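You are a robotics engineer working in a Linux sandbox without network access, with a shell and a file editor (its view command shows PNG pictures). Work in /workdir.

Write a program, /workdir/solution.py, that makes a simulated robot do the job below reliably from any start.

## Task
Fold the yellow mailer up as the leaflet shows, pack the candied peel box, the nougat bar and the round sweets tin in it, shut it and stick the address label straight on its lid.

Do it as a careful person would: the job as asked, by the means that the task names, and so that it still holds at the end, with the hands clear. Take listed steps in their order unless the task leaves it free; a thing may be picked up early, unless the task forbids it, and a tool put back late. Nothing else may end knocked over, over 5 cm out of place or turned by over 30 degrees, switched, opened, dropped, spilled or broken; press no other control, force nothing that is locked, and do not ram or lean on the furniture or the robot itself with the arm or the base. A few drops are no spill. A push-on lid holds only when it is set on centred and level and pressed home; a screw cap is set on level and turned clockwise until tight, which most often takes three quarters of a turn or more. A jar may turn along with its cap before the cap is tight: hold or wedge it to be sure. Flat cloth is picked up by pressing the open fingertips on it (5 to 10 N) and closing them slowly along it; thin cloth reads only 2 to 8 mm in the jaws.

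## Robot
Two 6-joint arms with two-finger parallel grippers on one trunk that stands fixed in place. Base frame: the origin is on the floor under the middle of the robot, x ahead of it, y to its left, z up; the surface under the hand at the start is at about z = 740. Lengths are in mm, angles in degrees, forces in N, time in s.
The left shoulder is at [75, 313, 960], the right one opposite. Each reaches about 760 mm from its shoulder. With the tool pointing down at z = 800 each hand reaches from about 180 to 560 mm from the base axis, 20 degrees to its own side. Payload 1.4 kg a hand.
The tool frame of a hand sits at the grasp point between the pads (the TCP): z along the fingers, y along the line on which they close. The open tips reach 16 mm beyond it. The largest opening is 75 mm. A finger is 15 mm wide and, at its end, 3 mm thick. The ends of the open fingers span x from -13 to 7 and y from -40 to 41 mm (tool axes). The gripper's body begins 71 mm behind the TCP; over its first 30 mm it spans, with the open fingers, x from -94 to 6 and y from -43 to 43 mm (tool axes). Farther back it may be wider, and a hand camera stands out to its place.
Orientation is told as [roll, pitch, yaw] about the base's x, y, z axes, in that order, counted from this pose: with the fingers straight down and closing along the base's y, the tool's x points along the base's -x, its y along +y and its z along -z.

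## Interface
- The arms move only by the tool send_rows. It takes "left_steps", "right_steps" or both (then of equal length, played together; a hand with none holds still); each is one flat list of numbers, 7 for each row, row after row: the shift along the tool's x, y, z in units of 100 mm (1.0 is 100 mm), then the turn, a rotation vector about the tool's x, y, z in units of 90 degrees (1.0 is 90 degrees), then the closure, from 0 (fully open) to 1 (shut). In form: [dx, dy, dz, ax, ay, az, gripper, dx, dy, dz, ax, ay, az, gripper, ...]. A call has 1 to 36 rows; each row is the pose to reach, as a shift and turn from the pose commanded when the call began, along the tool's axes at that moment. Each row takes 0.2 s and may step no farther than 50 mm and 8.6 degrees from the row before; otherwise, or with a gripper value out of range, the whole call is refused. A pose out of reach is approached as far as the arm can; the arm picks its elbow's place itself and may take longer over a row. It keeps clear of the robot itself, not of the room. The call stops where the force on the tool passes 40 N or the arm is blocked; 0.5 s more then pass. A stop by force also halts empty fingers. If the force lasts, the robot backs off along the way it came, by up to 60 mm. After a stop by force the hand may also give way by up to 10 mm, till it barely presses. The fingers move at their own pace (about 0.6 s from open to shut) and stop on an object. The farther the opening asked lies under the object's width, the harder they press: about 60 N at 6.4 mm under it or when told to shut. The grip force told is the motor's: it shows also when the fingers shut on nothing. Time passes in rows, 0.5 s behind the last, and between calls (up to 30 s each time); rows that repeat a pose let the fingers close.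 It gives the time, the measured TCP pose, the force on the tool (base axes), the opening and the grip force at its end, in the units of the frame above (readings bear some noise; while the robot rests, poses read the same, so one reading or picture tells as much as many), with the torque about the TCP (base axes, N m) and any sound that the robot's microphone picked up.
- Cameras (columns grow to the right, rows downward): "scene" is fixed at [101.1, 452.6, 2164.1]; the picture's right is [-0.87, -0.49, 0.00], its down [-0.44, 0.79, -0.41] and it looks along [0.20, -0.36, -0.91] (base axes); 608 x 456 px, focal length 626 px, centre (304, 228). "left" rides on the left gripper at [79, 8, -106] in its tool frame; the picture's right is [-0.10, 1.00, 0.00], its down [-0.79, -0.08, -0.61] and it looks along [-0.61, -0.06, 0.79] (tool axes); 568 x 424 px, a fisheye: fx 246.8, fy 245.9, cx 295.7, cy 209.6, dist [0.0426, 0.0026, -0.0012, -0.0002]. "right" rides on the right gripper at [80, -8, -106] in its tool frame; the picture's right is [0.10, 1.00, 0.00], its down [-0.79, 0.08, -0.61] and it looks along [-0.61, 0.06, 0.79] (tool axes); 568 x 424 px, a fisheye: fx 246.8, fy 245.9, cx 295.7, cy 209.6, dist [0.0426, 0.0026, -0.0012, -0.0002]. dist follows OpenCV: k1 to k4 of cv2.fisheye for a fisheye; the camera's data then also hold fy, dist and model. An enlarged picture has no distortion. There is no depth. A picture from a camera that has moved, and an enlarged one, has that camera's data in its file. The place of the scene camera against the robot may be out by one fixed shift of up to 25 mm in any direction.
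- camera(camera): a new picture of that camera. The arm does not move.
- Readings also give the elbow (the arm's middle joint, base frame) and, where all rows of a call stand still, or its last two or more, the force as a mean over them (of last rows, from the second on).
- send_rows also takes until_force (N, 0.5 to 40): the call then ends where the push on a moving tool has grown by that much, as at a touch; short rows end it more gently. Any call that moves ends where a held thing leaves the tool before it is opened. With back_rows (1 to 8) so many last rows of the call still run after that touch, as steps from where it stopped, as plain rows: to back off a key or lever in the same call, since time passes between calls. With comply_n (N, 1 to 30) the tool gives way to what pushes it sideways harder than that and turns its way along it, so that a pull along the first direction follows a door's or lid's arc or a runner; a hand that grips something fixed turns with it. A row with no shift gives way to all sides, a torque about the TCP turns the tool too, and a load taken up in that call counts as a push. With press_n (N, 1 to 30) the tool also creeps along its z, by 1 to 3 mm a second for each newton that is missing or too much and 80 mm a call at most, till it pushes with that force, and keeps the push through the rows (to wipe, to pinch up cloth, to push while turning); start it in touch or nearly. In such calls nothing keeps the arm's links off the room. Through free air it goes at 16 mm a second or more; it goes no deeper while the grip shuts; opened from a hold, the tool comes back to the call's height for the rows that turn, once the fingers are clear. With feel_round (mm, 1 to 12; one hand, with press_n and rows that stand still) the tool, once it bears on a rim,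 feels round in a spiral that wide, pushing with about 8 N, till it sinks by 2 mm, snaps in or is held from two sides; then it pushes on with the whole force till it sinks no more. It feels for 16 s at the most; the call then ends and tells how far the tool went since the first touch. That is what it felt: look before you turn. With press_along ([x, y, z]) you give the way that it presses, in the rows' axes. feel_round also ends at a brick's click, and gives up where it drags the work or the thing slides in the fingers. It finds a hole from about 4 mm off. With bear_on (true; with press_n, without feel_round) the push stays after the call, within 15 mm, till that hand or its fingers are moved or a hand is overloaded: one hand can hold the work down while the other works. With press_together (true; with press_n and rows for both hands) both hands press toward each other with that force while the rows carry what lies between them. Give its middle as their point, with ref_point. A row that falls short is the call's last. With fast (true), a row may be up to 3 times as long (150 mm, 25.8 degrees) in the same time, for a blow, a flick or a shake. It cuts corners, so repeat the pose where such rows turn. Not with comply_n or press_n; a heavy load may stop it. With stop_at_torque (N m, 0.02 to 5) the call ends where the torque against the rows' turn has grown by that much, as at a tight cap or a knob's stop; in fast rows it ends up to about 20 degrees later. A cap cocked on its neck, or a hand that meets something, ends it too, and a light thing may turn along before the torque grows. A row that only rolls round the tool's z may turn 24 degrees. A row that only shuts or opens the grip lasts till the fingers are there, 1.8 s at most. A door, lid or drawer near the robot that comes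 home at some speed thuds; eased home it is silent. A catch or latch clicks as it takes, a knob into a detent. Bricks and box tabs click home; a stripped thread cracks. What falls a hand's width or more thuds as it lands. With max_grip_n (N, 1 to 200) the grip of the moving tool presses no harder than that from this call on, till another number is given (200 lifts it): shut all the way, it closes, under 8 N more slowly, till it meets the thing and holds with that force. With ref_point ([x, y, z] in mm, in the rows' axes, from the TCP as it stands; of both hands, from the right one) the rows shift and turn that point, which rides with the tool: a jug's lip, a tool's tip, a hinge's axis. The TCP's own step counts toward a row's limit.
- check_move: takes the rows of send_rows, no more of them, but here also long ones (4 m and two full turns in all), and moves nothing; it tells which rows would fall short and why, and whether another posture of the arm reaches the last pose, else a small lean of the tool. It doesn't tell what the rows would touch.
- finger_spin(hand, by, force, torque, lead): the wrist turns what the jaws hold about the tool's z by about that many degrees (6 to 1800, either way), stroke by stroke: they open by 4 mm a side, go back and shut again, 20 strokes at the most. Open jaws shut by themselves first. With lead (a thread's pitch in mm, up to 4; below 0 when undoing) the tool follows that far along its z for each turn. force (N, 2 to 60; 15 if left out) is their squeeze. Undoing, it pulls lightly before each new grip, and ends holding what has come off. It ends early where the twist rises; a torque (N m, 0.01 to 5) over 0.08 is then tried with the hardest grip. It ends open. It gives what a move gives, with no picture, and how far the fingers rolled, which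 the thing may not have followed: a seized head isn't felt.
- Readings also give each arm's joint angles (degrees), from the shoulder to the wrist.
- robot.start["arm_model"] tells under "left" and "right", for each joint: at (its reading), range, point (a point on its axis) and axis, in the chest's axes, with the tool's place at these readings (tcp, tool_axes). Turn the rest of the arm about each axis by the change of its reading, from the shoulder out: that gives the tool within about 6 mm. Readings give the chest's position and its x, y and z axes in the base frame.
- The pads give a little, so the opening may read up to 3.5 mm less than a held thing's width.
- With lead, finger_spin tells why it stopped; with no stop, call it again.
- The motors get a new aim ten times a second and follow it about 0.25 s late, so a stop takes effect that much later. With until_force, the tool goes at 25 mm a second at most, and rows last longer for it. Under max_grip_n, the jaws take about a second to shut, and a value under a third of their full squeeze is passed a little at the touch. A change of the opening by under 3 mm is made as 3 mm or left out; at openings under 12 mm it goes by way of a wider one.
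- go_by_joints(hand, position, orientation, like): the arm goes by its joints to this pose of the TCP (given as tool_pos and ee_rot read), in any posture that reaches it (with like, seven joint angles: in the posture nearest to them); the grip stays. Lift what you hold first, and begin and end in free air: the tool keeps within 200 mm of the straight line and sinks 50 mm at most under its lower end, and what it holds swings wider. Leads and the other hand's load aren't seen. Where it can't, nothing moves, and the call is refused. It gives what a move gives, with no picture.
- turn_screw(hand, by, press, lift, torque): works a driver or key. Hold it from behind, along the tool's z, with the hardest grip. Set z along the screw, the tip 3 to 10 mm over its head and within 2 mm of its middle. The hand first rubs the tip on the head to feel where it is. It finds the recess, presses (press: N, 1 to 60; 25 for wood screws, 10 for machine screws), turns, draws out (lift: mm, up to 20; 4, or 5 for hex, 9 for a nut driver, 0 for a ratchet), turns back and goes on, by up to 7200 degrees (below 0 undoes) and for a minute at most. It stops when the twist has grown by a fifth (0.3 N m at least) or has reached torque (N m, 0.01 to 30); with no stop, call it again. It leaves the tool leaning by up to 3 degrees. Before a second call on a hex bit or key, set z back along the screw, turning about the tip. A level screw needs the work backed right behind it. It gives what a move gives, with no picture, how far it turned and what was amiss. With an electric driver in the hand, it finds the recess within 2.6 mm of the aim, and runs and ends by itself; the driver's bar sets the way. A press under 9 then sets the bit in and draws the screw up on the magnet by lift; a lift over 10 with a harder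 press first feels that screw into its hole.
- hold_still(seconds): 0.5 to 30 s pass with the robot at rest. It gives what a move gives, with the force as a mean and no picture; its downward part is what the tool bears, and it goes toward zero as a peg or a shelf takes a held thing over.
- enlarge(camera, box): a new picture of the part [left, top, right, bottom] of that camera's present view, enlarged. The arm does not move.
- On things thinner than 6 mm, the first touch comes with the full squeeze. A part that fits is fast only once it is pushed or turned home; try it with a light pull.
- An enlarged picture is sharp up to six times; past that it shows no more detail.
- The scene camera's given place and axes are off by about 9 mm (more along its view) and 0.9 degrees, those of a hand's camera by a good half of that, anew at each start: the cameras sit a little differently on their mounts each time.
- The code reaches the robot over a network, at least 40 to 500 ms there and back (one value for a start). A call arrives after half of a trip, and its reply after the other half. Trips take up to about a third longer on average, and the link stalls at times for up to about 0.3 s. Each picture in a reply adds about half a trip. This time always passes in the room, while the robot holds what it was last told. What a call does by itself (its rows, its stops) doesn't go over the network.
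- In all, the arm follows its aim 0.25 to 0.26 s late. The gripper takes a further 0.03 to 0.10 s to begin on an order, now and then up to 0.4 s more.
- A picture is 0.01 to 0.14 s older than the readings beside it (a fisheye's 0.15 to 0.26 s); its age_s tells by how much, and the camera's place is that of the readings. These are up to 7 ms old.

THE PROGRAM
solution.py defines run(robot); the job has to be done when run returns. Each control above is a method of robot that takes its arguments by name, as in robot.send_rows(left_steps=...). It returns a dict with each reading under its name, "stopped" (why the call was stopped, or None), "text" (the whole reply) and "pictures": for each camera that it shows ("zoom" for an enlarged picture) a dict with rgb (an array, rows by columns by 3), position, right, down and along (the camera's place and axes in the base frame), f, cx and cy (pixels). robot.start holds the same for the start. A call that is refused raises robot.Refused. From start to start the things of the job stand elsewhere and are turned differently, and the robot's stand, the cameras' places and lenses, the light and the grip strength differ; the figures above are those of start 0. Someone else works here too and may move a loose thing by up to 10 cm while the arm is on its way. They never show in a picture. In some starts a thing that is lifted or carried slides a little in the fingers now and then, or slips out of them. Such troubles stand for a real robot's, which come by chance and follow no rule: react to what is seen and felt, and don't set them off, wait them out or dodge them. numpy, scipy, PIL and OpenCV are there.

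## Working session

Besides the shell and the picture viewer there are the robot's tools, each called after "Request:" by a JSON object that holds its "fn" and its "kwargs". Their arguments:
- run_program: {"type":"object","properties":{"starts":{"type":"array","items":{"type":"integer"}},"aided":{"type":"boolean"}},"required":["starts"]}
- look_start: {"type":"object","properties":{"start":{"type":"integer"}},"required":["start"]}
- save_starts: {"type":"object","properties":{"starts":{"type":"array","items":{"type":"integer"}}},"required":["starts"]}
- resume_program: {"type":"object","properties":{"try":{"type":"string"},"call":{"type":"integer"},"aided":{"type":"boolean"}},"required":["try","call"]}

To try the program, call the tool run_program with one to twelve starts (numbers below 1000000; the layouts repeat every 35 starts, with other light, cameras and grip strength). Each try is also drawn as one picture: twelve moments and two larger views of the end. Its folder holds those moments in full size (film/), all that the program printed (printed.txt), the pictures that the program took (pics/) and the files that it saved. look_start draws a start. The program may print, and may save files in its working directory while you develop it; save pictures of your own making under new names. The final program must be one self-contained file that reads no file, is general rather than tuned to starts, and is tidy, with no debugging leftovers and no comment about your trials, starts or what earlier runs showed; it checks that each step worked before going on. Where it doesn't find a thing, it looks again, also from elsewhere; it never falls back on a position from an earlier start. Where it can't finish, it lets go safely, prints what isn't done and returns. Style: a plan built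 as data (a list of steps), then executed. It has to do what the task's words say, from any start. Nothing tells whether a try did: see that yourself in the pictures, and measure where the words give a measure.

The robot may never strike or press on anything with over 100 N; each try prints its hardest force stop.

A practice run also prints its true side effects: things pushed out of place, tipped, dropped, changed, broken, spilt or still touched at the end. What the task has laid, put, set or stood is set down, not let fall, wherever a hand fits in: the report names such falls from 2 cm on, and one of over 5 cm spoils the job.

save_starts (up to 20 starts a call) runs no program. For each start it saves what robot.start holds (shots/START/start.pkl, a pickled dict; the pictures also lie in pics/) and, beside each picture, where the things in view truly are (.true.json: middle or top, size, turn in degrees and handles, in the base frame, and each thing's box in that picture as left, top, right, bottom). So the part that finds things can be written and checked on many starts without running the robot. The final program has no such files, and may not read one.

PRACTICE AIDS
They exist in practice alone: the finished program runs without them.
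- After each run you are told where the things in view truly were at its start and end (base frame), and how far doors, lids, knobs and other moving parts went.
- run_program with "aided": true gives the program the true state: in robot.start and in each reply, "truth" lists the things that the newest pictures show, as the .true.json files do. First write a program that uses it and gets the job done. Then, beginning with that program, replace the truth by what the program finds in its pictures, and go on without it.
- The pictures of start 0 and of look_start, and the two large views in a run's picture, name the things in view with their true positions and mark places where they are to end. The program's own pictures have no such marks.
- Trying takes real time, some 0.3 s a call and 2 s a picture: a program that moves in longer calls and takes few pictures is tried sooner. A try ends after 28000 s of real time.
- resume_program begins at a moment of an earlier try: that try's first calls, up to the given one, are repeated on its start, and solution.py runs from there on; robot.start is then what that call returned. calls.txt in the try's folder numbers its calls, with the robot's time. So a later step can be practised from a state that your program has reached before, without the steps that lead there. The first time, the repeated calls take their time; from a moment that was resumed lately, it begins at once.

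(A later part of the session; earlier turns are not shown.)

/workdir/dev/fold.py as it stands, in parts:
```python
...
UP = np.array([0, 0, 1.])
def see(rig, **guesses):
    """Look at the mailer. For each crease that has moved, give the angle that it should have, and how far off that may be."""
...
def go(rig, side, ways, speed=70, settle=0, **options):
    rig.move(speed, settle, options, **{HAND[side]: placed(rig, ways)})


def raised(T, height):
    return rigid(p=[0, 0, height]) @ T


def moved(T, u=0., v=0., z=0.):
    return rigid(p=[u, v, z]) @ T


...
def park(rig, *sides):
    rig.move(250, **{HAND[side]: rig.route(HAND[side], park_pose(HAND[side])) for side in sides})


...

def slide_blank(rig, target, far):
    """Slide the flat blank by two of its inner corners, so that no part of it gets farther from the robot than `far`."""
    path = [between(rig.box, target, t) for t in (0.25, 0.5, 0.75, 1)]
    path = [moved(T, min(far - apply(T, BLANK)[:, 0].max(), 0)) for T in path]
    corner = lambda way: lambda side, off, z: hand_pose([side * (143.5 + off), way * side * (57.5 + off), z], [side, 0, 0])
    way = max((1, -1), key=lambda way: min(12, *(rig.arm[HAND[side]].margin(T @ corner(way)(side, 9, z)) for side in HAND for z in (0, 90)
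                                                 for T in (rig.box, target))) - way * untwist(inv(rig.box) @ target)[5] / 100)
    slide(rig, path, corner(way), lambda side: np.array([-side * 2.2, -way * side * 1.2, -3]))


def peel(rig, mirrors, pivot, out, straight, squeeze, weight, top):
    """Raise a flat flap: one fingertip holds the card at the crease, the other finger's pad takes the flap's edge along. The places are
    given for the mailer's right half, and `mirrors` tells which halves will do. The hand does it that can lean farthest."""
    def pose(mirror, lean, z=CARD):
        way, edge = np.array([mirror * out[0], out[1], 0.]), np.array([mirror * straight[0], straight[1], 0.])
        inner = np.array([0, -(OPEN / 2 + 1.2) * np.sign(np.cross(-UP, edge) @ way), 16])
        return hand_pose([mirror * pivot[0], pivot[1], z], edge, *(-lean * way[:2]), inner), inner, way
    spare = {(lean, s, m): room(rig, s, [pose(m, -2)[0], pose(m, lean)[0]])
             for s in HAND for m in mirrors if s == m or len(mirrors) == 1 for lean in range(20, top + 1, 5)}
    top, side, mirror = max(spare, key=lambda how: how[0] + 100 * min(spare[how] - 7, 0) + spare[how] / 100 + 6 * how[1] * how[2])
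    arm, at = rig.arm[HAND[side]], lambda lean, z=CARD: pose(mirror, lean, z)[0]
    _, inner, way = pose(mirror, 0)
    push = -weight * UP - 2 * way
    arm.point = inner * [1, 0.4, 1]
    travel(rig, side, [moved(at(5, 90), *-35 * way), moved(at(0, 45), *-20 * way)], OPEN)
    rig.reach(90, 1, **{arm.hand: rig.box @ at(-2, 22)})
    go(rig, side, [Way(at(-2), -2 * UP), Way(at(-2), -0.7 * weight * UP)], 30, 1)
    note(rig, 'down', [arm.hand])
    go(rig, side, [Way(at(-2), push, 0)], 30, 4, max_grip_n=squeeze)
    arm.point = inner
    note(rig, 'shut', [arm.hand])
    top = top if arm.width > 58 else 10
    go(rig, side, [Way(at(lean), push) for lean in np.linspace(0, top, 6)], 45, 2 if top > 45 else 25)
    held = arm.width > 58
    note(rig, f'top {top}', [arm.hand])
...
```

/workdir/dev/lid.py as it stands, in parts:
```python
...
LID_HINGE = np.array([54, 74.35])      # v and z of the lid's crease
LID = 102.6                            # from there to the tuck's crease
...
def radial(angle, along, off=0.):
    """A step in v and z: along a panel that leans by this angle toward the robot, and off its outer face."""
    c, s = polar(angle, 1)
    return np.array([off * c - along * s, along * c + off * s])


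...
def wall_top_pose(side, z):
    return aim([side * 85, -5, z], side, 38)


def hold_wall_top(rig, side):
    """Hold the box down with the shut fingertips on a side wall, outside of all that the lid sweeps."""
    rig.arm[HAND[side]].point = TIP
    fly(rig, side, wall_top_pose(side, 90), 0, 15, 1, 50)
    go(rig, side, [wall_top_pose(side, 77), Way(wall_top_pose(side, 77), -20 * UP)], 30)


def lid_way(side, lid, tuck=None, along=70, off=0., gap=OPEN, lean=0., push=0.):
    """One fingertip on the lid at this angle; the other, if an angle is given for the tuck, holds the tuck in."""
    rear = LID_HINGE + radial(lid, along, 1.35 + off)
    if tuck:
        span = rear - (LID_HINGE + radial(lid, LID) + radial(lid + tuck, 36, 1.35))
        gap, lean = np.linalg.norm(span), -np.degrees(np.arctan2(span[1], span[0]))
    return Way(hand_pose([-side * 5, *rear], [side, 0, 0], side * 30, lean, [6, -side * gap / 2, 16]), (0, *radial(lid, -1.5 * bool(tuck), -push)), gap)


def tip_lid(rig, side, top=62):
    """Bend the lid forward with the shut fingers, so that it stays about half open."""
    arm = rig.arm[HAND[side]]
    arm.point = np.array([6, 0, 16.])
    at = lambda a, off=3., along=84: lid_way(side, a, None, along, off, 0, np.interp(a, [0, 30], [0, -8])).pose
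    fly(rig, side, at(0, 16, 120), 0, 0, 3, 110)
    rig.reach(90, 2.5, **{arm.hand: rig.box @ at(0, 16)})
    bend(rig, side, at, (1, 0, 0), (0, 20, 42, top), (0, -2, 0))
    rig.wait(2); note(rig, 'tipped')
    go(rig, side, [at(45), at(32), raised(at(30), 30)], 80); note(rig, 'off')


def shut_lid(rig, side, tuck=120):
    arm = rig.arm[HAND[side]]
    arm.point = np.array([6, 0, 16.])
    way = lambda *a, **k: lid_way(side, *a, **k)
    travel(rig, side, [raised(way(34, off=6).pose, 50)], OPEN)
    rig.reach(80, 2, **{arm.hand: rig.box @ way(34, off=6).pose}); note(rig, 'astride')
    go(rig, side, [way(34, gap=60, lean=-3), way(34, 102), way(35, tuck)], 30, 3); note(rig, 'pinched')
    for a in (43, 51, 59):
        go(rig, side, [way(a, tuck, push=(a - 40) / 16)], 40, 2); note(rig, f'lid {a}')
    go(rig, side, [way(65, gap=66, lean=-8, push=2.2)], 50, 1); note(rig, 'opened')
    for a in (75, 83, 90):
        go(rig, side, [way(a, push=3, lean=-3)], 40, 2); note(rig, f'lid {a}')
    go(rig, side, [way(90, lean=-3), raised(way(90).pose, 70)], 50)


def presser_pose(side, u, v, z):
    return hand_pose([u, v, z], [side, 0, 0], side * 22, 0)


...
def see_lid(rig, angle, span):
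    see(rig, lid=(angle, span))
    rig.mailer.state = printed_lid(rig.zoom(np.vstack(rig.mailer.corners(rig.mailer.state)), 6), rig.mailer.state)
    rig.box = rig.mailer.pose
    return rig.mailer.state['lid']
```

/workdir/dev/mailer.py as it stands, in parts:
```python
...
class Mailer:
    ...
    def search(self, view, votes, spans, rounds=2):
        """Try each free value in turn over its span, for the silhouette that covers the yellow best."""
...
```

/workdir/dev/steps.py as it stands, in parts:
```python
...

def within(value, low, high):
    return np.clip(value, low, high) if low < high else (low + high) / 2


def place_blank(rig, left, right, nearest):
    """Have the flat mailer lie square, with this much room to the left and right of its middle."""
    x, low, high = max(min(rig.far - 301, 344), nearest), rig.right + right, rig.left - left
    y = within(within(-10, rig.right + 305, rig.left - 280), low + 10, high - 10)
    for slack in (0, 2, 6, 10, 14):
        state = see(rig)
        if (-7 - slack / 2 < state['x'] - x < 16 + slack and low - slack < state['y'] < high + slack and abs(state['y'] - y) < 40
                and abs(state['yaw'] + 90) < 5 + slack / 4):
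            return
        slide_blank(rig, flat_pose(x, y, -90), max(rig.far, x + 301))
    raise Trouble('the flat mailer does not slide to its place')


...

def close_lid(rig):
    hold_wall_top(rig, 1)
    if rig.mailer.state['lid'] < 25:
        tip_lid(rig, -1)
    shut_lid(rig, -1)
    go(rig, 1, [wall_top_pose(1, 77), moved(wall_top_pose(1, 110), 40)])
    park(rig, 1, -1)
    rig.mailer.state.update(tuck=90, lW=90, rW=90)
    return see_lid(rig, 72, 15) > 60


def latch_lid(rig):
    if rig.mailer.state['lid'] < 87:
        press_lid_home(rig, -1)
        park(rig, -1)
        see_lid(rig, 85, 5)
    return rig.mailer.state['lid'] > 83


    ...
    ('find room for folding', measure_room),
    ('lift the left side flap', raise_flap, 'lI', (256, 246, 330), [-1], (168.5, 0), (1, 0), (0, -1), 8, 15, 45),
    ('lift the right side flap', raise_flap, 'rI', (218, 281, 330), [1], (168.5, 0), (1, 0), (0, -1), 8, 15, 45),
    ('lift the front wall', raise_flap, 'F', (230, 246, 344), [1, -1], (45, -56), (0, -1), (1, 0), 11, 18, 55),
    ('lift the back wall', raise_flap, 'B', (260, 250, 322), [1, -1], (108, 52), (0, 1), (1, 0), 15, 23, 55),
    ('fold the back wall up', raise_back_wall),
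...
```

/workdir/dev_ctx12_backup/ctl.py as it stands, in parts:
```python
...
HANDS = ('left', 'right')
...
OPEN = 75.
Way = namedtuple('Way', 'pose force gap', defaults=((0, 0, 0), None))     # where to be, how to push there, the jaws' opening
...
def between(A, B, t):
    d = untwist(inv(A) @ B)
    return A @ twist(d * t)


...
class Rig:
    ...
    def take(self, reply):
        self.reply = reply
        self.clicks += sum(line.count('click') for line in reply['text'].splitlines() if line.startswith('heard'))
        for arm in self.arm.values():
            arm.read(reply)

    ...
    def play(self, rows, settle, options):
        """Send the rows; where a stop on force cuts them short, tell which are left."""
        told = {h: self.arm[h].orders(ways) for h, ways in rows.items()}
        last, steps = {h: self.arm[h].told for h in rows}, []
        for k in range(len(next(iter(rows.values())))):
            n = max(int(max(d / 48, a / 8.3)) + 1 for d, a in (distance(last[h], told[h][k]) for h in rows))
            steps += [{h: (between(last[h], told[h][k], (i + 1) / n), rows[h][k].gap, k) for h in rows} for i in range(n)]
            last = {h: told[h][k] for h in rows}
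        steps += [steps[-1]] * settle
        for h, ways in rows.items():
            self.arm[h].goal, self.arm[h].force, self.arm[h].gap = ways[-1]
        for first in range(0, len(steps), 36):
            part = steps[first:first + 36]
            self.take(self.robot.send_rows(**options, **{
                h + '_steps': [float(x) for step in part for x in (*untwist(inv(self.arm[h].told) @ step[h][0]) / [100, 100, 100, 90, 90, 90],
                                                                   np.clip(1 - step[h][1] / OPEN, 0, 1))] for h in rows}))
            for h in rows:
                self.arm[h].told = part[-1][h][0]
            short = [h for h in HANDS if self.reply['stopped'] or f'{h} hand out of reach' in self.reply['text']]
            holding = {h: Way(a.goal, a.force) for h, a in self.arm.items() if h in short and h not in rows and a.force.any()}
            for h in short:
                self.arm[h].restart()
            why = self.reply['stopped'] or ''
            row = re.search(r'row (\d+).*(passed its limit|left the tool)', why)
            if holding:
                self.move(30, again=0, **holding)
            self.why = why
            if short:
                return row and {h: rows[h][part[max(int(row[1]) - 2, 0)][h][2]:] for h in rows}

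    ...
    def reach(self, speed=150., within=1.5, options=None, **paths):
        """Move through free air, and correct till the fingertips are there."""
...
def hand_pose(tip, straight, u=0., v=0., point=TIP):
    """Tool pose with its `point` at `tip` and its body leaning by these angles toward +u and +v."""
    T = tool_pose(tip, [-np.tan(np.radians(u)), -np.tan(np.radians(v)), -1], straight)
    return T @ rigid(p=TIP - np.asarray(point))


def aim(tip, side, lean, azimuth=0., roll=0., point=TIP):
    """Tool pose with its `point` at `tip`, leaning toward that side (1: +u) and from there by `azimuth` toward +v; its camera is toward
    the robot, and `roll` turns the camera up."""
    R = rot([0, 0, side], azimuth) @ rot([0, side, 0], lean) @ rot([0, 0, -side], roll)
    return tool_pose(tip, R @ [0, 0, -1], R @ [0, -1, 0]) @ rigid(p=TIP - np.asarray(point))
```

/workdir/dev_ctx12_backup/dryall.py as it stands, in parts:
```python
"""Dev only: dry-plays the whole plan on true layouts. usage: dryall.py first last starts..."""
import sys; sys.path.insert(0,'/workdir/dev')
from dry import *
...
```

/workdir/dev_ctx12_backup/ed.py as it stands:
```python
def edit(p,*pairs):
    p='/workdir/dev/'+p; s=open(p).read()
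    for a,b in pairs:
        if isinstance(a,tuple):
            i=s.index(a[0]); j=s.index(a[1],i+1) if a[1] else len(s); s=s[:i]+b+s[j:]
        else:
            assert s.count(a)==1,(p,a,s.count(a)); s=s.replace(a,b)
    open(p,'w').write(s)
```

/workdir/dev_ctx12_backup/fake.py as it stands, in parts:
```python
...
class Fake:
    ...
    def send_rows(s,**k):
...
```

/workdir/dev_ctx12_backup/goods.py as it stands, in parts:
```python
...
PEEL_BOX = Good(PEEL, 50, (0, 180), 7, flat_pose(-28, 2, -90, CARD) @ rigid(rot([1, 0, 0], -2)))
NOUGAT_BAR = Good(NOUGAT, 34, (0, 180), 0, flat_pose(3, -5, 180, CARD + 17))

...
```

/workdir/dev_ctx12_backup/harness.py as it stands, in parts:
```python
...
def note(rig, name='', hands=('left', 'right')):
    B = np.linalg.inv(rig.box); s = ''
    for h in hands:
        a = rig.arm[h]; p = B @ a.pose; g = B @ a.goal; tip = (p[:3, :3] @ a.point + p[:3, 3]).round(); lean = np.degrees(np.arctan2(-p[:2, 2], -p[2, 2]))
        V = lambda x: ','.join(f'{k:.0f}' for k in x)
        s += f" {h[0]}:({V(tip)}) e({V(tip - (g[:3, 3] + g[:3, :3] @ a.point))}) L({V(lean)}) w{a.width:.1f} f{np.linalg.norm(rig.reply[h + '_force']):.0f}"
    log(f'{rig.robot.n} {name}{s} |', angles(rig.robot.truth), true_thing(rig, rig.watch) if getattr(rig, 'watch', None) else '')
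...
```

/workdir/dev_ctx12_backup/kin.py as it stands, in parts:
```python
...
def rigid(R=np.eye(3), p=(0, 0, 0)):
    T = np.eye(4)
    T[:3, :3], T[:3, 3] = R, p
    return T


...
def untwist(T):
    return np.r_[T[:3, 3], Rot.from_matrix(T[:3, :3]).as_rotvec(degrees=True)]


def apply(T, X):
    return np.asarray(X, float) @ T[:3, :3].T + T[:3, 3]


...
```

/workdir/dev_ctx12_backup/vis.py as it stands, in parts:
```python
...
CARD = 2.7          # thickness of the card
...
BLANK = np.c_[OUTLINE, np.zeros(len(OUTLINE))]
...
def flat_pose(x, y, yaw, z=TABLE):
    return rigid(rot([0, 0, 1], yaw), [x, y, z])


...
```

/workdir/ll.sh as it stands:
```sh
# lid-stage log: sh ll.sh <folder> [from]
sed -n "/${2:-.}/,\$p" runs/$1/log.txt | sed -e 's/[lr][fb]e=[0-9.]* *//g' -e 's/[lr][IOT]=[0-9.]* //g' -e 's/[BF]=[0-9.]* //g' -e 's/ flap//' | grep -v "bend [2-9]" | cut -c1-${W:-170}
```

```bash
cd /workdir; for s in 1 3 5; do echo "--- $s"; sh ll.sh $(ls runs | grep "^069_start$s$") "== 16" | head -32; done
```

```text
--- 1
== 16 fold the lid's wings and tuck in call 437 t=995.7 box=394,16,-88,t0 lW=88 
451 tipped l:(0,-9,114) e(-5,9,-4) L(-29,-9) w0.0 f5 r:(85,-10,76) e(0,-5,-1) L(38,1) w0.0 f22 | box=393,17,-88,t0 lW=89 lid=58 rW=90 tuck=70 
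452 off l:(7,20,177) e(2,4,-2) L(-30,-9) w0.0 f3 r:(132,-41,7) e(47,-36,-70) L(23,5) w0.0 f0 | box=393,17,-88,t0 lW=88 lid=32 rW=90 tuck=69 
456 astride l:(6,-17,136) e(1,-0,-0) L(-30,0) w75.0 f4 r:(134,-40,6) e(49,-35,-71) L(22,5) w0.0 f2 | box=393,17,-88,t0 lW=88 lid=35 rW=90 tuck=82 
457 pinched l:(7,-5,127) e(2,-2,-2) L(-30,-9) w36.5 f3 r:(134,-40,6) e(49,-35,-71) L(22,5) w0.0 f2 | box=411,17,-87,t0 lW=88 lid=47 rW=90 tuck=98 
458 lid 43 l:(6,-12,118) e(1,-2,-3) L(-30,-17) w36.8 f3 r:(134,-40,6) e(49,-35,-71) L(22,5) w0.0 f2 | box=411,17,-87,t0 lW=89 lid=53 rW=90 tuck=95 
459 lid 51 l:(7,-18,109) e(2,-2,-3) L(-30,-25) w36.5 f4 r:(134,-40,6) e(49,-35,-71) L(22,5) w0.0 f2 | box=411,17,-87,t0 lW=89 lid=60 rW=90 tuck=95 
460 lid 59 l:(7,-22,97) e(2,-1,-4) L(-30,-33) w36.8 f4 r:(134,-40,6) e(49,-35,-71) L(22,5) w0.0 f1 | box=411,17,-87,t0 lW=89 lid=66 rW=90 tuck=94 
461 opened l:(5,-40,99) e(0,2,-2) L(-30,-9) w66.2 f2 r:(134,-40,6) e(49,-35,-71) L(22,5) w0.0 f2 | box=404,17,-89,t0 lW=89 lid=67 rW=90 tuck=70 
462 lid 75 l:(6,-47,88) e(1,4,-4) L(-30,-4) w75.0 f2 r:(134,-40,6) e(49,-35,-71) L(22,5) w0.0 f2 | box=404,17,-89,t0 lW=89 lid=77 rW=90 tuck=70 
463 lid 83 l:(5,-49,80) e(-0,4,-2) L(-30,-4) w75.0 f4 r:(134,-40,6) e(49,-35,-71) L(22,5) w0.0 f2 | box=404,17,-89,t0 lW=89 lid=83 rW=90 tuck=68 
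464 lid 90 l:(5,-50,77) e(-0,3,3) L(-30,-4) w75.0 f8 r:(134,-40,6) e(49,-35,-71) L(22,5) w0.0 f1 | box=404,17,-89,t0 lid=86 rW=90 tuck=58 
468 SEE 0.36 x=393 y=11 yaw=-90 lid=83 | box=404,17,-89,t0 lW=88 
lid 0.69 50 0.8 -1.6 -0.4
FAILED 17 tuck the lid in
478 astride l:(3,-16,137) e(-2,1,1) L(-30,-0) w75.0 f1 r:(83,-7,76) e(-2,-2,-1) L(38,1) w0.0 f24 | box=404,17,-89,t0 lW=88 lid=50 rW=90 tuck=58 
479 pinched l:(4,-20,121) e(-1,-17,-8) L(-29,-5) w37.0 f3 r:(83,-7,76) e(-2,-2,-1) L(38,1) w0.0 f22 | box=404,17,-89,t0 lW=89 lid=62 rW=90 tuck=77 
480 lid 43 l:(3,-27,111) e(-2,-17,-10) L(-29,-13) w37.0 f1 r:(83,-7,76) e(-2,-2,-1) L(38,1) w0.0 f23 | box=404,17,-89,t0 lW=89 lid=69 rW=90 tuck=77 
481 lid 51 l:(4,-31,99) e(-1,-15,-13) L(-29,-21) w37.0 f3 r:(83,-7,76) e(-2,-2,-1) L(38,1) w0.0 f24 | box=404,17,-89,t0 lW=89 lid=77 rW=90 tuck=77 
482 lid 59 l:(4,-37,89) e(-1,-16,-12) L(-29,-29) w37.0 f4 r:(83,-7,76) e(-2,-2,-1) L(38,1) w0.0 f24 | box=404,17,-89,t0 lid=82 rW=90 tuck=75 
483 opened l:(2,-46,95) e(-3,-4,-6) L(-29,-8) w65.8 f2 r:(83,-7,76) e(-2,-2,-1) L(38,1) w0.0 f24 | box=404,17,-89,t0 lW=89 lid=70 rW=90 tuck=70 
484 lid 75 l:(2,-52,86) e(-3,-1,-6) L(-29,-3) w75.0 f2 r:(83,-7,76) e(-2,-2,-1) L(38,1) w0.0 f23 | box=404,17,-89,t0 lW=89 lid=79 rW=90 tuck=70 
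485 lid 83 l:(3,-54,79) e(-2,-1,-3) L(-29,-3) w75.0 f5 r:(83,-7,76) e(-2,-2,-1) L(38,1) w0.0 f22 | box=404,17,-89,t0 lid=84 rW=90 tuck=64 
486 lid 90 l:(3,-54,77) e(-2,-1,3) L(-29,-3) w74.8 f9 r:(83,-7,76) e(-2,-2,-1) L(38,0) w0.0 f21 | box=404,17,-89,t0 lid=86 rW=90 tuck=57 
490 SEE 0.31 x=394 y=7 yaw=-90 lid=80 | box=404,17,-89,t0 lW=89 
lid 0.7 52 1.6 2.4 -0.4
FAILED 17 tuck the lid in
--- 3
== 16 fold the lid's wings and tuck in call 432 t=874.9 box=396,18,-93,t0 lW=92 
446 tipped l:(2,-14,121) e(-3,4,3) L(-30,-9) w0.0 f5 r:(81,-6,82) e(-4,-1,5) L(39,1) w0.0 f23 | box=396,18,-93,t0 lW=92 lid=58 rW=89 tuck=70 
447 off l:(9,19,186) e(4,3,7) L(-31,-9) w0.0 f2 r:(81,-6,82) e(-4,-1,5) L(39,1) w0.0 f25 | box=396,18,-93,t0 lid=32 rW=89 tuck=70 
451 astride l:(6,-17,135) e(1,-0,-1) L(-30,0) w75.0 f4 r:(82,-7,81) e(-3,-2,4) L(39,1) w0.0 f24 | box=396,18,-93,t0 lW=92 lid=35 rW=89 tuck=84 
452 pinched l:(4,-8,128) e(-1,-5,-1) L(-30,-8) w36.9 f3 r:(82,-7,81) e(-3,-2,4) L(39,1) w0.0 f22 | box=396,18,-93,t0 lW=92 lid=40 rW=89 tuck=118 
453 lid 43 l:(4,-14,119) e(-1,-4,-2) L(-30,-16) w36.9 f3 r:(82,-7,81) e(-3,-2,4) L(39,1) w0.0 f24 | box=396,18,-93,t0 lW=92 lid=49 rW=89 tuck=119 
454 lid 51 l:(4,-20,109) e(-1,-4,-3) L(-30,-25) w37.2 f3 r:(82,-7,81) e(-3,-2,4) L(39,1) w0.0 f24 | box=396,18,-93,t0 lW=92 lid=57 rW=89 tuck=119 
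455 lid 59 l:(4,-23,96) e(-1,-2,-5) L(-30,-32) w37.2 f5 r:(82,-7,81) e(-3,-2,4) L(39,1) w0.0 f23 | box=396,18,-93,t0 lW=92 lid=66 rW=89 tuck=120 
456 opened l:(6,-34,101) e(1,8,0) L(-30,-10) w65.7 f3 r:(82,-7,81) e(-3,-2,4) L(39,1) w0.0 f24 | box=396,18,-93,t0 lW=92 lid=60 rW=89 tuck=81 
457 lid 75 l:(6,-41,93) e(1,10,1) L(-30,-5) w75.0 f4 r:(82,-7,81) e(-3,-2,4) L(39,1) w0.0 f24 | box=396,18,-93,t0 lW=92 lid=71 rW=89 tuck=71 
458 lid 83 l:(7,-44,84) e(2,9,2) L(-30,-5) w75.0 f4 r:(82,-7,81) e(-3,-2,4) L(39,1) w0.0 f24 | box=396,18,-93,t0 lW=92 lid=79 rW=89 tuck=70 
459 lid 90 l:(7,-45,78) e(2,8,4) L(-30,-5) w75.0 f7 r:(82,-7,81) e(-3,-2,4) L(39,1) w0.0 f22 | box=396,18,-93,t0 lW=92 lid=85 rW=89 tuck=61 
463 SEE 0.39 x=382 y=26 yaw=-91 lid=60 | box=396,18,-93,t0 lW=92 
lid 0.55 48 0.8 0.8 -0.4
FAILED 17 tuck the lid in
472 astride l:(5,-16,137) e(-0,1,1) L(-30,-0) w75.0 f1 r:(84,-6,81) e(-1,-1,4) L(39,1) w0.0 f24 | box=396,18,-93,t0 lW=92 lid=48 rW=88 tuck=61 
473 pinched l:(2,-19,122) e(-3,-16,-7) L(-29,-6) w35.6 f2 r:(84,-6,81) e(-1,-1,4) L(39,1) w0.0 f24 | box=396,18,-93,t0 lW=92 lid=54 rW=89 tuck=98 
474 lid 43 l:(2,-24,114) e(-3,-14,-7) L(-29,-14) w35.6 f2 r:(84,-6,81) e(-1,-1,4) L(39,1) w0.0 f24 | box=396,18,-93,t0 lW=92 lid=61 rW=89 tuck=98 
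475 lid 51 l:(2,-32,103) e(-3,-16,-9) L(-28,-21) w35.6 f4 r:(84,-6,81) e(-1,-1,4) L(39,1) w0.0 f23 | box=396,18,-93,t0 lW=92 lid=69 rW=89 tuck=91 
476 lid 59 l:(3,-38,90) e(-2,-17,-11) L(-28,-29) w35.6 f6 r:(84,-6,81) e(-1,-1,4) L(39,1) w0.0 f23 | box=396,18,-93,t0 lW=92 lid=76 rW=89 tuck=86 
477 opened l:(2,-45,97) e(-3,-3,-4) L(-29,-8) w66.3 f2 r:(84,-6,81) e(-1,-1,4) L(39,1) w0.0 f25 | box=396,18,-93,t0 lW=92 lid=70 rW=89 tuck=71 
478 lid 75 l:(2,-52,88) e(-3,-1,-4) L(-29,-3) w75.0 f3 r:(84,-6,81) e(-1,-1,4) L(39,1) w0.0 f23 | box=396,18,-93,t0 lW=92 lid=79 rW=89 tuck=70 
479 lid 83 l:(2,-53,82) e(-3,-0,-0) L(-29,-3) w75.0 f4 r:(84,-6,81) e(-1,-1,4) L(39,1) w0.0 f23 | box=396,18,-93,t0 lW=92 lid=84 rW=89 tuck=67 
480 lid 90 l:(2,-54,78) e(-3,-1,4) L(-29,-3) w74.7 f9 r:(84,-6,81) e(-1,-1,4) L(39,1) w0.0 f23 | box=396,18,-93,t0 lid=86 rW=89 tuck=56 
484 SEE 0.39 x=382 y=26 yaw=-91 lid=63 | box=396,18,-93,t0 lW=92 
lid 0.55 52 0.8 -0.0 -0.4
FAILED 17 tuck the lid in
--- 5
== 16 fold the lid's wings and tuck in call 442 t=944.9 box=393,11,-93,t0 lW=89 
455 tipped l:(2,-13,115) e(-3,5,-3) L(-30,-9) w0.0 f5 r:(82,-7,80) e(-3,-2,3) L(39,1) w0.0 f24 | box=392,11,-93,t0 lW=89 lid=60 rW=89 tuck=71 
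456 off l:(7,19,178) e(2,3,-1) L(-31,-9) w0.0 f2 r:(82,-7,80) e(-3,-2,3) L(39,1) w0.0 f24 | box=392,11,-93,t0 lid=33 rW=89 tuck=71 
459 astride l:(6,-18,137) e(1,-1,1) L(-30,0) w75.0 f2 r:(82,-7,80) e(-3,-2,3) L(39,1) w0.0 f24 | box=392,11,-93,t0 lW=89 lid=36 rW=89 tuck=81 
460 pinched l:(4,-13,122) e(-1,-10,-7) L(-30,-7) w36.8 f4 r:(82,-7,80) e(-3,-2,3) L(39,1) w0.0 f24 | box=392,11,-93,t0 lW=89 lid=46 rW=89 tuck=118 
461 lid 43 l:(4,-18,113) e(-1,-8,-8) L(-30,-15) w36.8 f3 r:(82,-7,80) e(-3,-2,3) L(39,1) w0.0 f24 | box=392,11,-93,t0 lW=89 lid=54 rW=89 tuck=118 
462 lid 51 l:(4,-22,102) e(-1,-6,-10) L(-29,-23) w36.8 f3 r:(82,-7,80) e(-3,-2,3) L(39,1) w0.0 f24 | box=392,11,-93,t0 lW=89 lid=62 rW=89 tuck=118 
463 lid 59 l:(4,-26,89) e(-1,-5,-12) L(-29,-32) w37.0 f6 r:(82,-7,80) e(-3,-2,3) L(39,1) w0.0 f24 | box=392,11,-93,t0 lW=89 lid=71 rW=89 tuck=118 
464 opened l:(6,-30,97) e(1,12,-4) L(-30,-11) w66.2 f1 r:(82,-7,80) e(-3,-2,3) L(39,1) w0.0 f24 | box=392,11,-93,t0 lW=89 lid=62 rW=89 tuck=107 
465 lid 75 l:(6,-40,87) e(1,11,-5) L(-30,-6) w75.0 f2 r:(82,-7,80) e(-3,-2,3) L(39,1) w0.0 f25 | box=392,11,-93,t0 lW=89 lid=74 rW=89 tuck=102 
466 lid 83 l:(6,-43,78) e(1,10,-4) L(-30,-5) w75.0 f4 r:(82,-7,80) e(-3,-2,3) L(39,1) w0.0 f25 | box=392,11,-93,t0 lid=84 rW=89 tuck=95 
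467 lid 90 l:(6,-43,71) e(1,10,-3) L(-30,-5) w75.0 f5 r:(82,-7,80) e(-3,-2,3) L(39,1) w0.0 f23 | box=392,11,-93,t0 lid=92 rW=89 tuck=88 
471 SEE 0.54 x=393 y=18 yaw=-92 lid=77 | box=392,11,-93,t0 lW=89 
lid 0.79 92 -2.4 -0.0 0.4
== 17 tuck the lid in call 472 t=1003.3 box=392,11,-93,t0 lW=89 
== 18 press the lid home call 472 t=1003.3 box=392,11,-93,t0 lW=89 
475 THING find scene  label 0.98 390,-324,815,-82 | 383,-334,814-816,y-84,t0
477 SEE 0.51 x=392 y=18 yaw=-92 lid=90 | box=392,11,-93,t0 lW=89 
lid 0.79 90 -2.4 -0.0 0.4
grip 112.3 Grip(side=1, turn=30, camera=-1, taking=24, laying=30) 28
482 pressed l:(-90,-3,38) e(2,-3,3) L(-35,0) w0.0 f6 r:(93,-1,35) e(1,-1,0) L(33,-13) w0.0 f9 | box=393,12,-93,t0 lW=89 rW=89 383,-334,814-816,y-84,t0
483 lag l:(-92,-5,34) e(-0,-5,-1) L(-35,2) w0.0 f4 r:(92,1,34) e(-0,1,-1) L(33,-14) w0.0 f4 | box=412,11,-66,t0 lW=89 rW=89 383,-334,814-816,y-84,t0
484 slid l:(-92,-4,35) e(-0,-4,-1) L(-35,1) w0.0 f2 r:(93,0,36) e(1,-0,0) L(33,-13) w0.0 f4 | box=411,11,-66,t0 lW=89 rW=89 383,-334,814-816,y-84,t0
487 SEE 0.62 x=411 y=18 yaw=-65 lid=94 | box=411,11,-66,t0 lW=89 
lid 0.74 92 -1.6 -0.8 0.4
grip 94.5 Grip(side=1, turn=30, camera=-1, taking=24, laying=30) 0
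492 THING hand [ 7.2 -0.9 -2.2  0.   0.   0. ]  label 0.64 390,-331,813,-82 | 383,-334,814-816,y-84,t0
496 under r:(2,-27,6) e(2,0,2) L(55,-66) w29.7 f2 | box=411,11,-66,t0 rW=89 tuck=88 383,-334,814-816,y-84,t0
497 bent r:(2,-24,12) e(2,2,2) L(55,-66) w13.6 f2 | box=411,11,-66,t0 rW=89 tuck=88 384,-334,815-826,y-84,t0
498 shut r:(0,-27,6) e(0,2,2) L(56,-67) w0.5 f2 | box=411,11,-66,t0 rW=89 tuck=88 383,-334,815-826,y-84,t0
499 lifted r:(-1,-20,90) e(-1,0,0) L(55,-66) w0.5 f2 | box=411,11,-66,t0 rW=89 tuck=88 387,-335,872-910,y-84,t29
505 THING hanging [ 0.8 -1.7  0.   0.   0.  -0.4]  label 0.85 423,0,848,-65 | 422,-7,827-872,y-66,t35
```

```bash
cd /workdir; cp -r dev dev_ctx13_backup; cat > /tmp/e1.py <<'EOF'
import sys; sys.path.insert(0,'/workdir/dev')
from ed import edit
edit('ctl.py',
(("        for first in range(0, len(steps), 36):","            holding = "),
'''        while steps:
            part = steps[:36]
            self.take(self.robot.send_rows(**options, **{
                h + '_steps': [float(x) for step in part for x in (*untwist(inv(self.arm[h].told) @ step[h][0]) / [100, 100, 100, 90, 90, 90],
                                                                   np.clip(1 - step[h][1] / OPEN, 0, 1))] for h in rows}))
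            short = [h for h in HANDS if self.reply['stopped'] or f'{h} hand out of reach' in self.reply['text']]
            miss = re.search(r'out of reach.*?row (\\d+).*?short by ([\\d.]+) mm', self.reply['text'])
            if miss and float(miss[2]) < 15 and not self.reply['stopped']:
                part, short = part[:int(miss[1])], []
            steps = steps[len(part):]
            for h in rows:
                self.arm[h].told = part[-1][h][0]
'''))
edit('fold.py',
(("def slide_blank(","    corner = "),
'''def within(value, low, high):
    return np.clip(value, low, high) if low < high else (low + high) / 2


def slide_blank(rig, target):
    """Slide the flat blank by two of its inner corners, and keep it within the room for folding on the way."""
    low = min(rig.right + 8, apply(target, BLANK)[:, 1].min())
    far, high = np.maximum([rig.far, rig.left - 8], apply(target, BLANK).max(0)[:2])
    path = [moved(T, min(far - x.max(), 0), within(0, low - y.min(), high - y.max()))
            for T in (between(rig.box, target, t) for t in (0.05, 0.25, 0.5, 0.75, 1)) for x, y, _ in [apply(T, BLANK).T]]
'''),
("squeeze, weight, top):","squeeze, weight, shove, top):"),
("push = -weight * UP - 2 * way","push = -weight * UP - shove * way"),
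("Way(at(-2), -0.7 * weight * UP)]","Way(at(-2), 0.7 * push)]"))
edit('steps.py',
(("def within(","def place_blank"),""),
("slide_blank(rig, flat_pose(x, y, -90), max(rig.far, x + 301))","slide_blank(rig, flat_pose(x, y, -90))"),
("[-1], (168.5, 0), (1, 0), (0, -1), 8, 15, 45","[-1], (168.5, 0), (1, 0), (0, -1), 8, 15, 2, 45"),
("[1], (168.5, 0), (1, 0), (0, -1), 8, 15, 45","[1], (168.5, 0), (1, 0), (0, -1), 8, 15, 2, 45"),
("11, 18, 55","11, 18, 4, 55"),("15, 23, 55","15, 23, 2, 55"),
(("def close_lid(","def latch_lid"),
'''def close_lid(rig):
    state = rig.mailer.state
    hold_wall_top(rig, 1)
    if state['lid'] < 25:
        tip_lid(rig, -1)
    held = np.linalg.norm(rig.arm['right'].lag) < 25
    if held:
        shut_lid(rig, -1)
        state.update(tuck=90, lW=90, rW=90)
    go(rig, 1, [wall_top_pose(1, 77), moved(wall_top_pose(1, 110), 40)])
    park(rig, 1, -1)
    return (see_lid(rig, 72, 15) if held else see(rig, lid=(32, 4))['lid']) > 60


'''))
edit('lid.py',
("aim([side * 85, -5, z], side, 38)","aim([side * 83.5, -5, z], side, 38)"),
("Way(wall_top_pose(side, 77), -20 * UP)]","Way(wall_top_pose(side, 77), (-side * 2.5, 0, -20))]"),
(("    rear = LID_HINGE + radial(lid, along","def tip_lid"),
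'''    rear, force = LID_HINGE + radial(lid, along, 1.35 + off), radial(lid, 0, -push)
    if tuck:
        span = rear - (LID_HINGE + radial(lid, LID) + radial(lid + tuck, 36, 1.35))
        gap, lean = np.linalg.norm(span), -np.degrees(np.arctan2(span[1], span[0]))
        force = force + radial(lid + tuck, 0, (70 - tuck) / 15)
    return Way(hand_pose([-side * 5, *rear], [side, 0, 0], side * 30, lean, [6, -side * gap / 2, 16]), (0, *force), gap)


'''),
(("    go(rig, side, [way(34, gap=60, lean=-3)","def presser_pose"),
'''    go(rig, side, [way(34, gap=60, lean=-3), way(34, 102), way(35, tuck, push=0.8)], 30, 3); note(rig, 'pinched')
    for a in (44, 53, 62):
        go(rig, side, [way(a, tuck, push=(a - 22) / 16)], 40, 2); note(rig, f'lid {a}')
    for a, gap, lean in ((70, 42, -27), (77, 50, -17), (84, 60, -8), (90, 70, -3)):
        go(rig, side, [way(a, gap=gap, lean=lean, push=3.2)], 40, 2); note(rig, f'lid {a}')
    go(rig, side, [way(90, gap=70, lean=-3), raised(way(90, gap=70).pose, 70)], 50)


'''))
edit('goods.py',("flat_pose(3, -5, 180, CARD + 17))","flat_pose(3, -6, 180, CARD + 17) @ rigid(rot([1, 0, 0], -5)))"))
EOF
python3 /tmp/e1.py && python3 dev/dryall.py 2 18 1 4 6 16; cp /tmp/sol_full.py solution.py
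```

```text
room 232.71903364188228 -334.90334570101555 660.8585529205745
1 568 839s 
room 443.8577483692677 -166.33843235423416 611.3669146000025
4 610 886s [6] ml=-1@fold_back_wall:183 | [7] ml=7@push_away:213 | [9] ml=-5@leave:55
room 280.1512386505369 -295.01655787419566 653.6218290451936
6 575 838s 
room 290.19719305734014 -314.1331639765966 634.4625500045736
16 604 860s 
```

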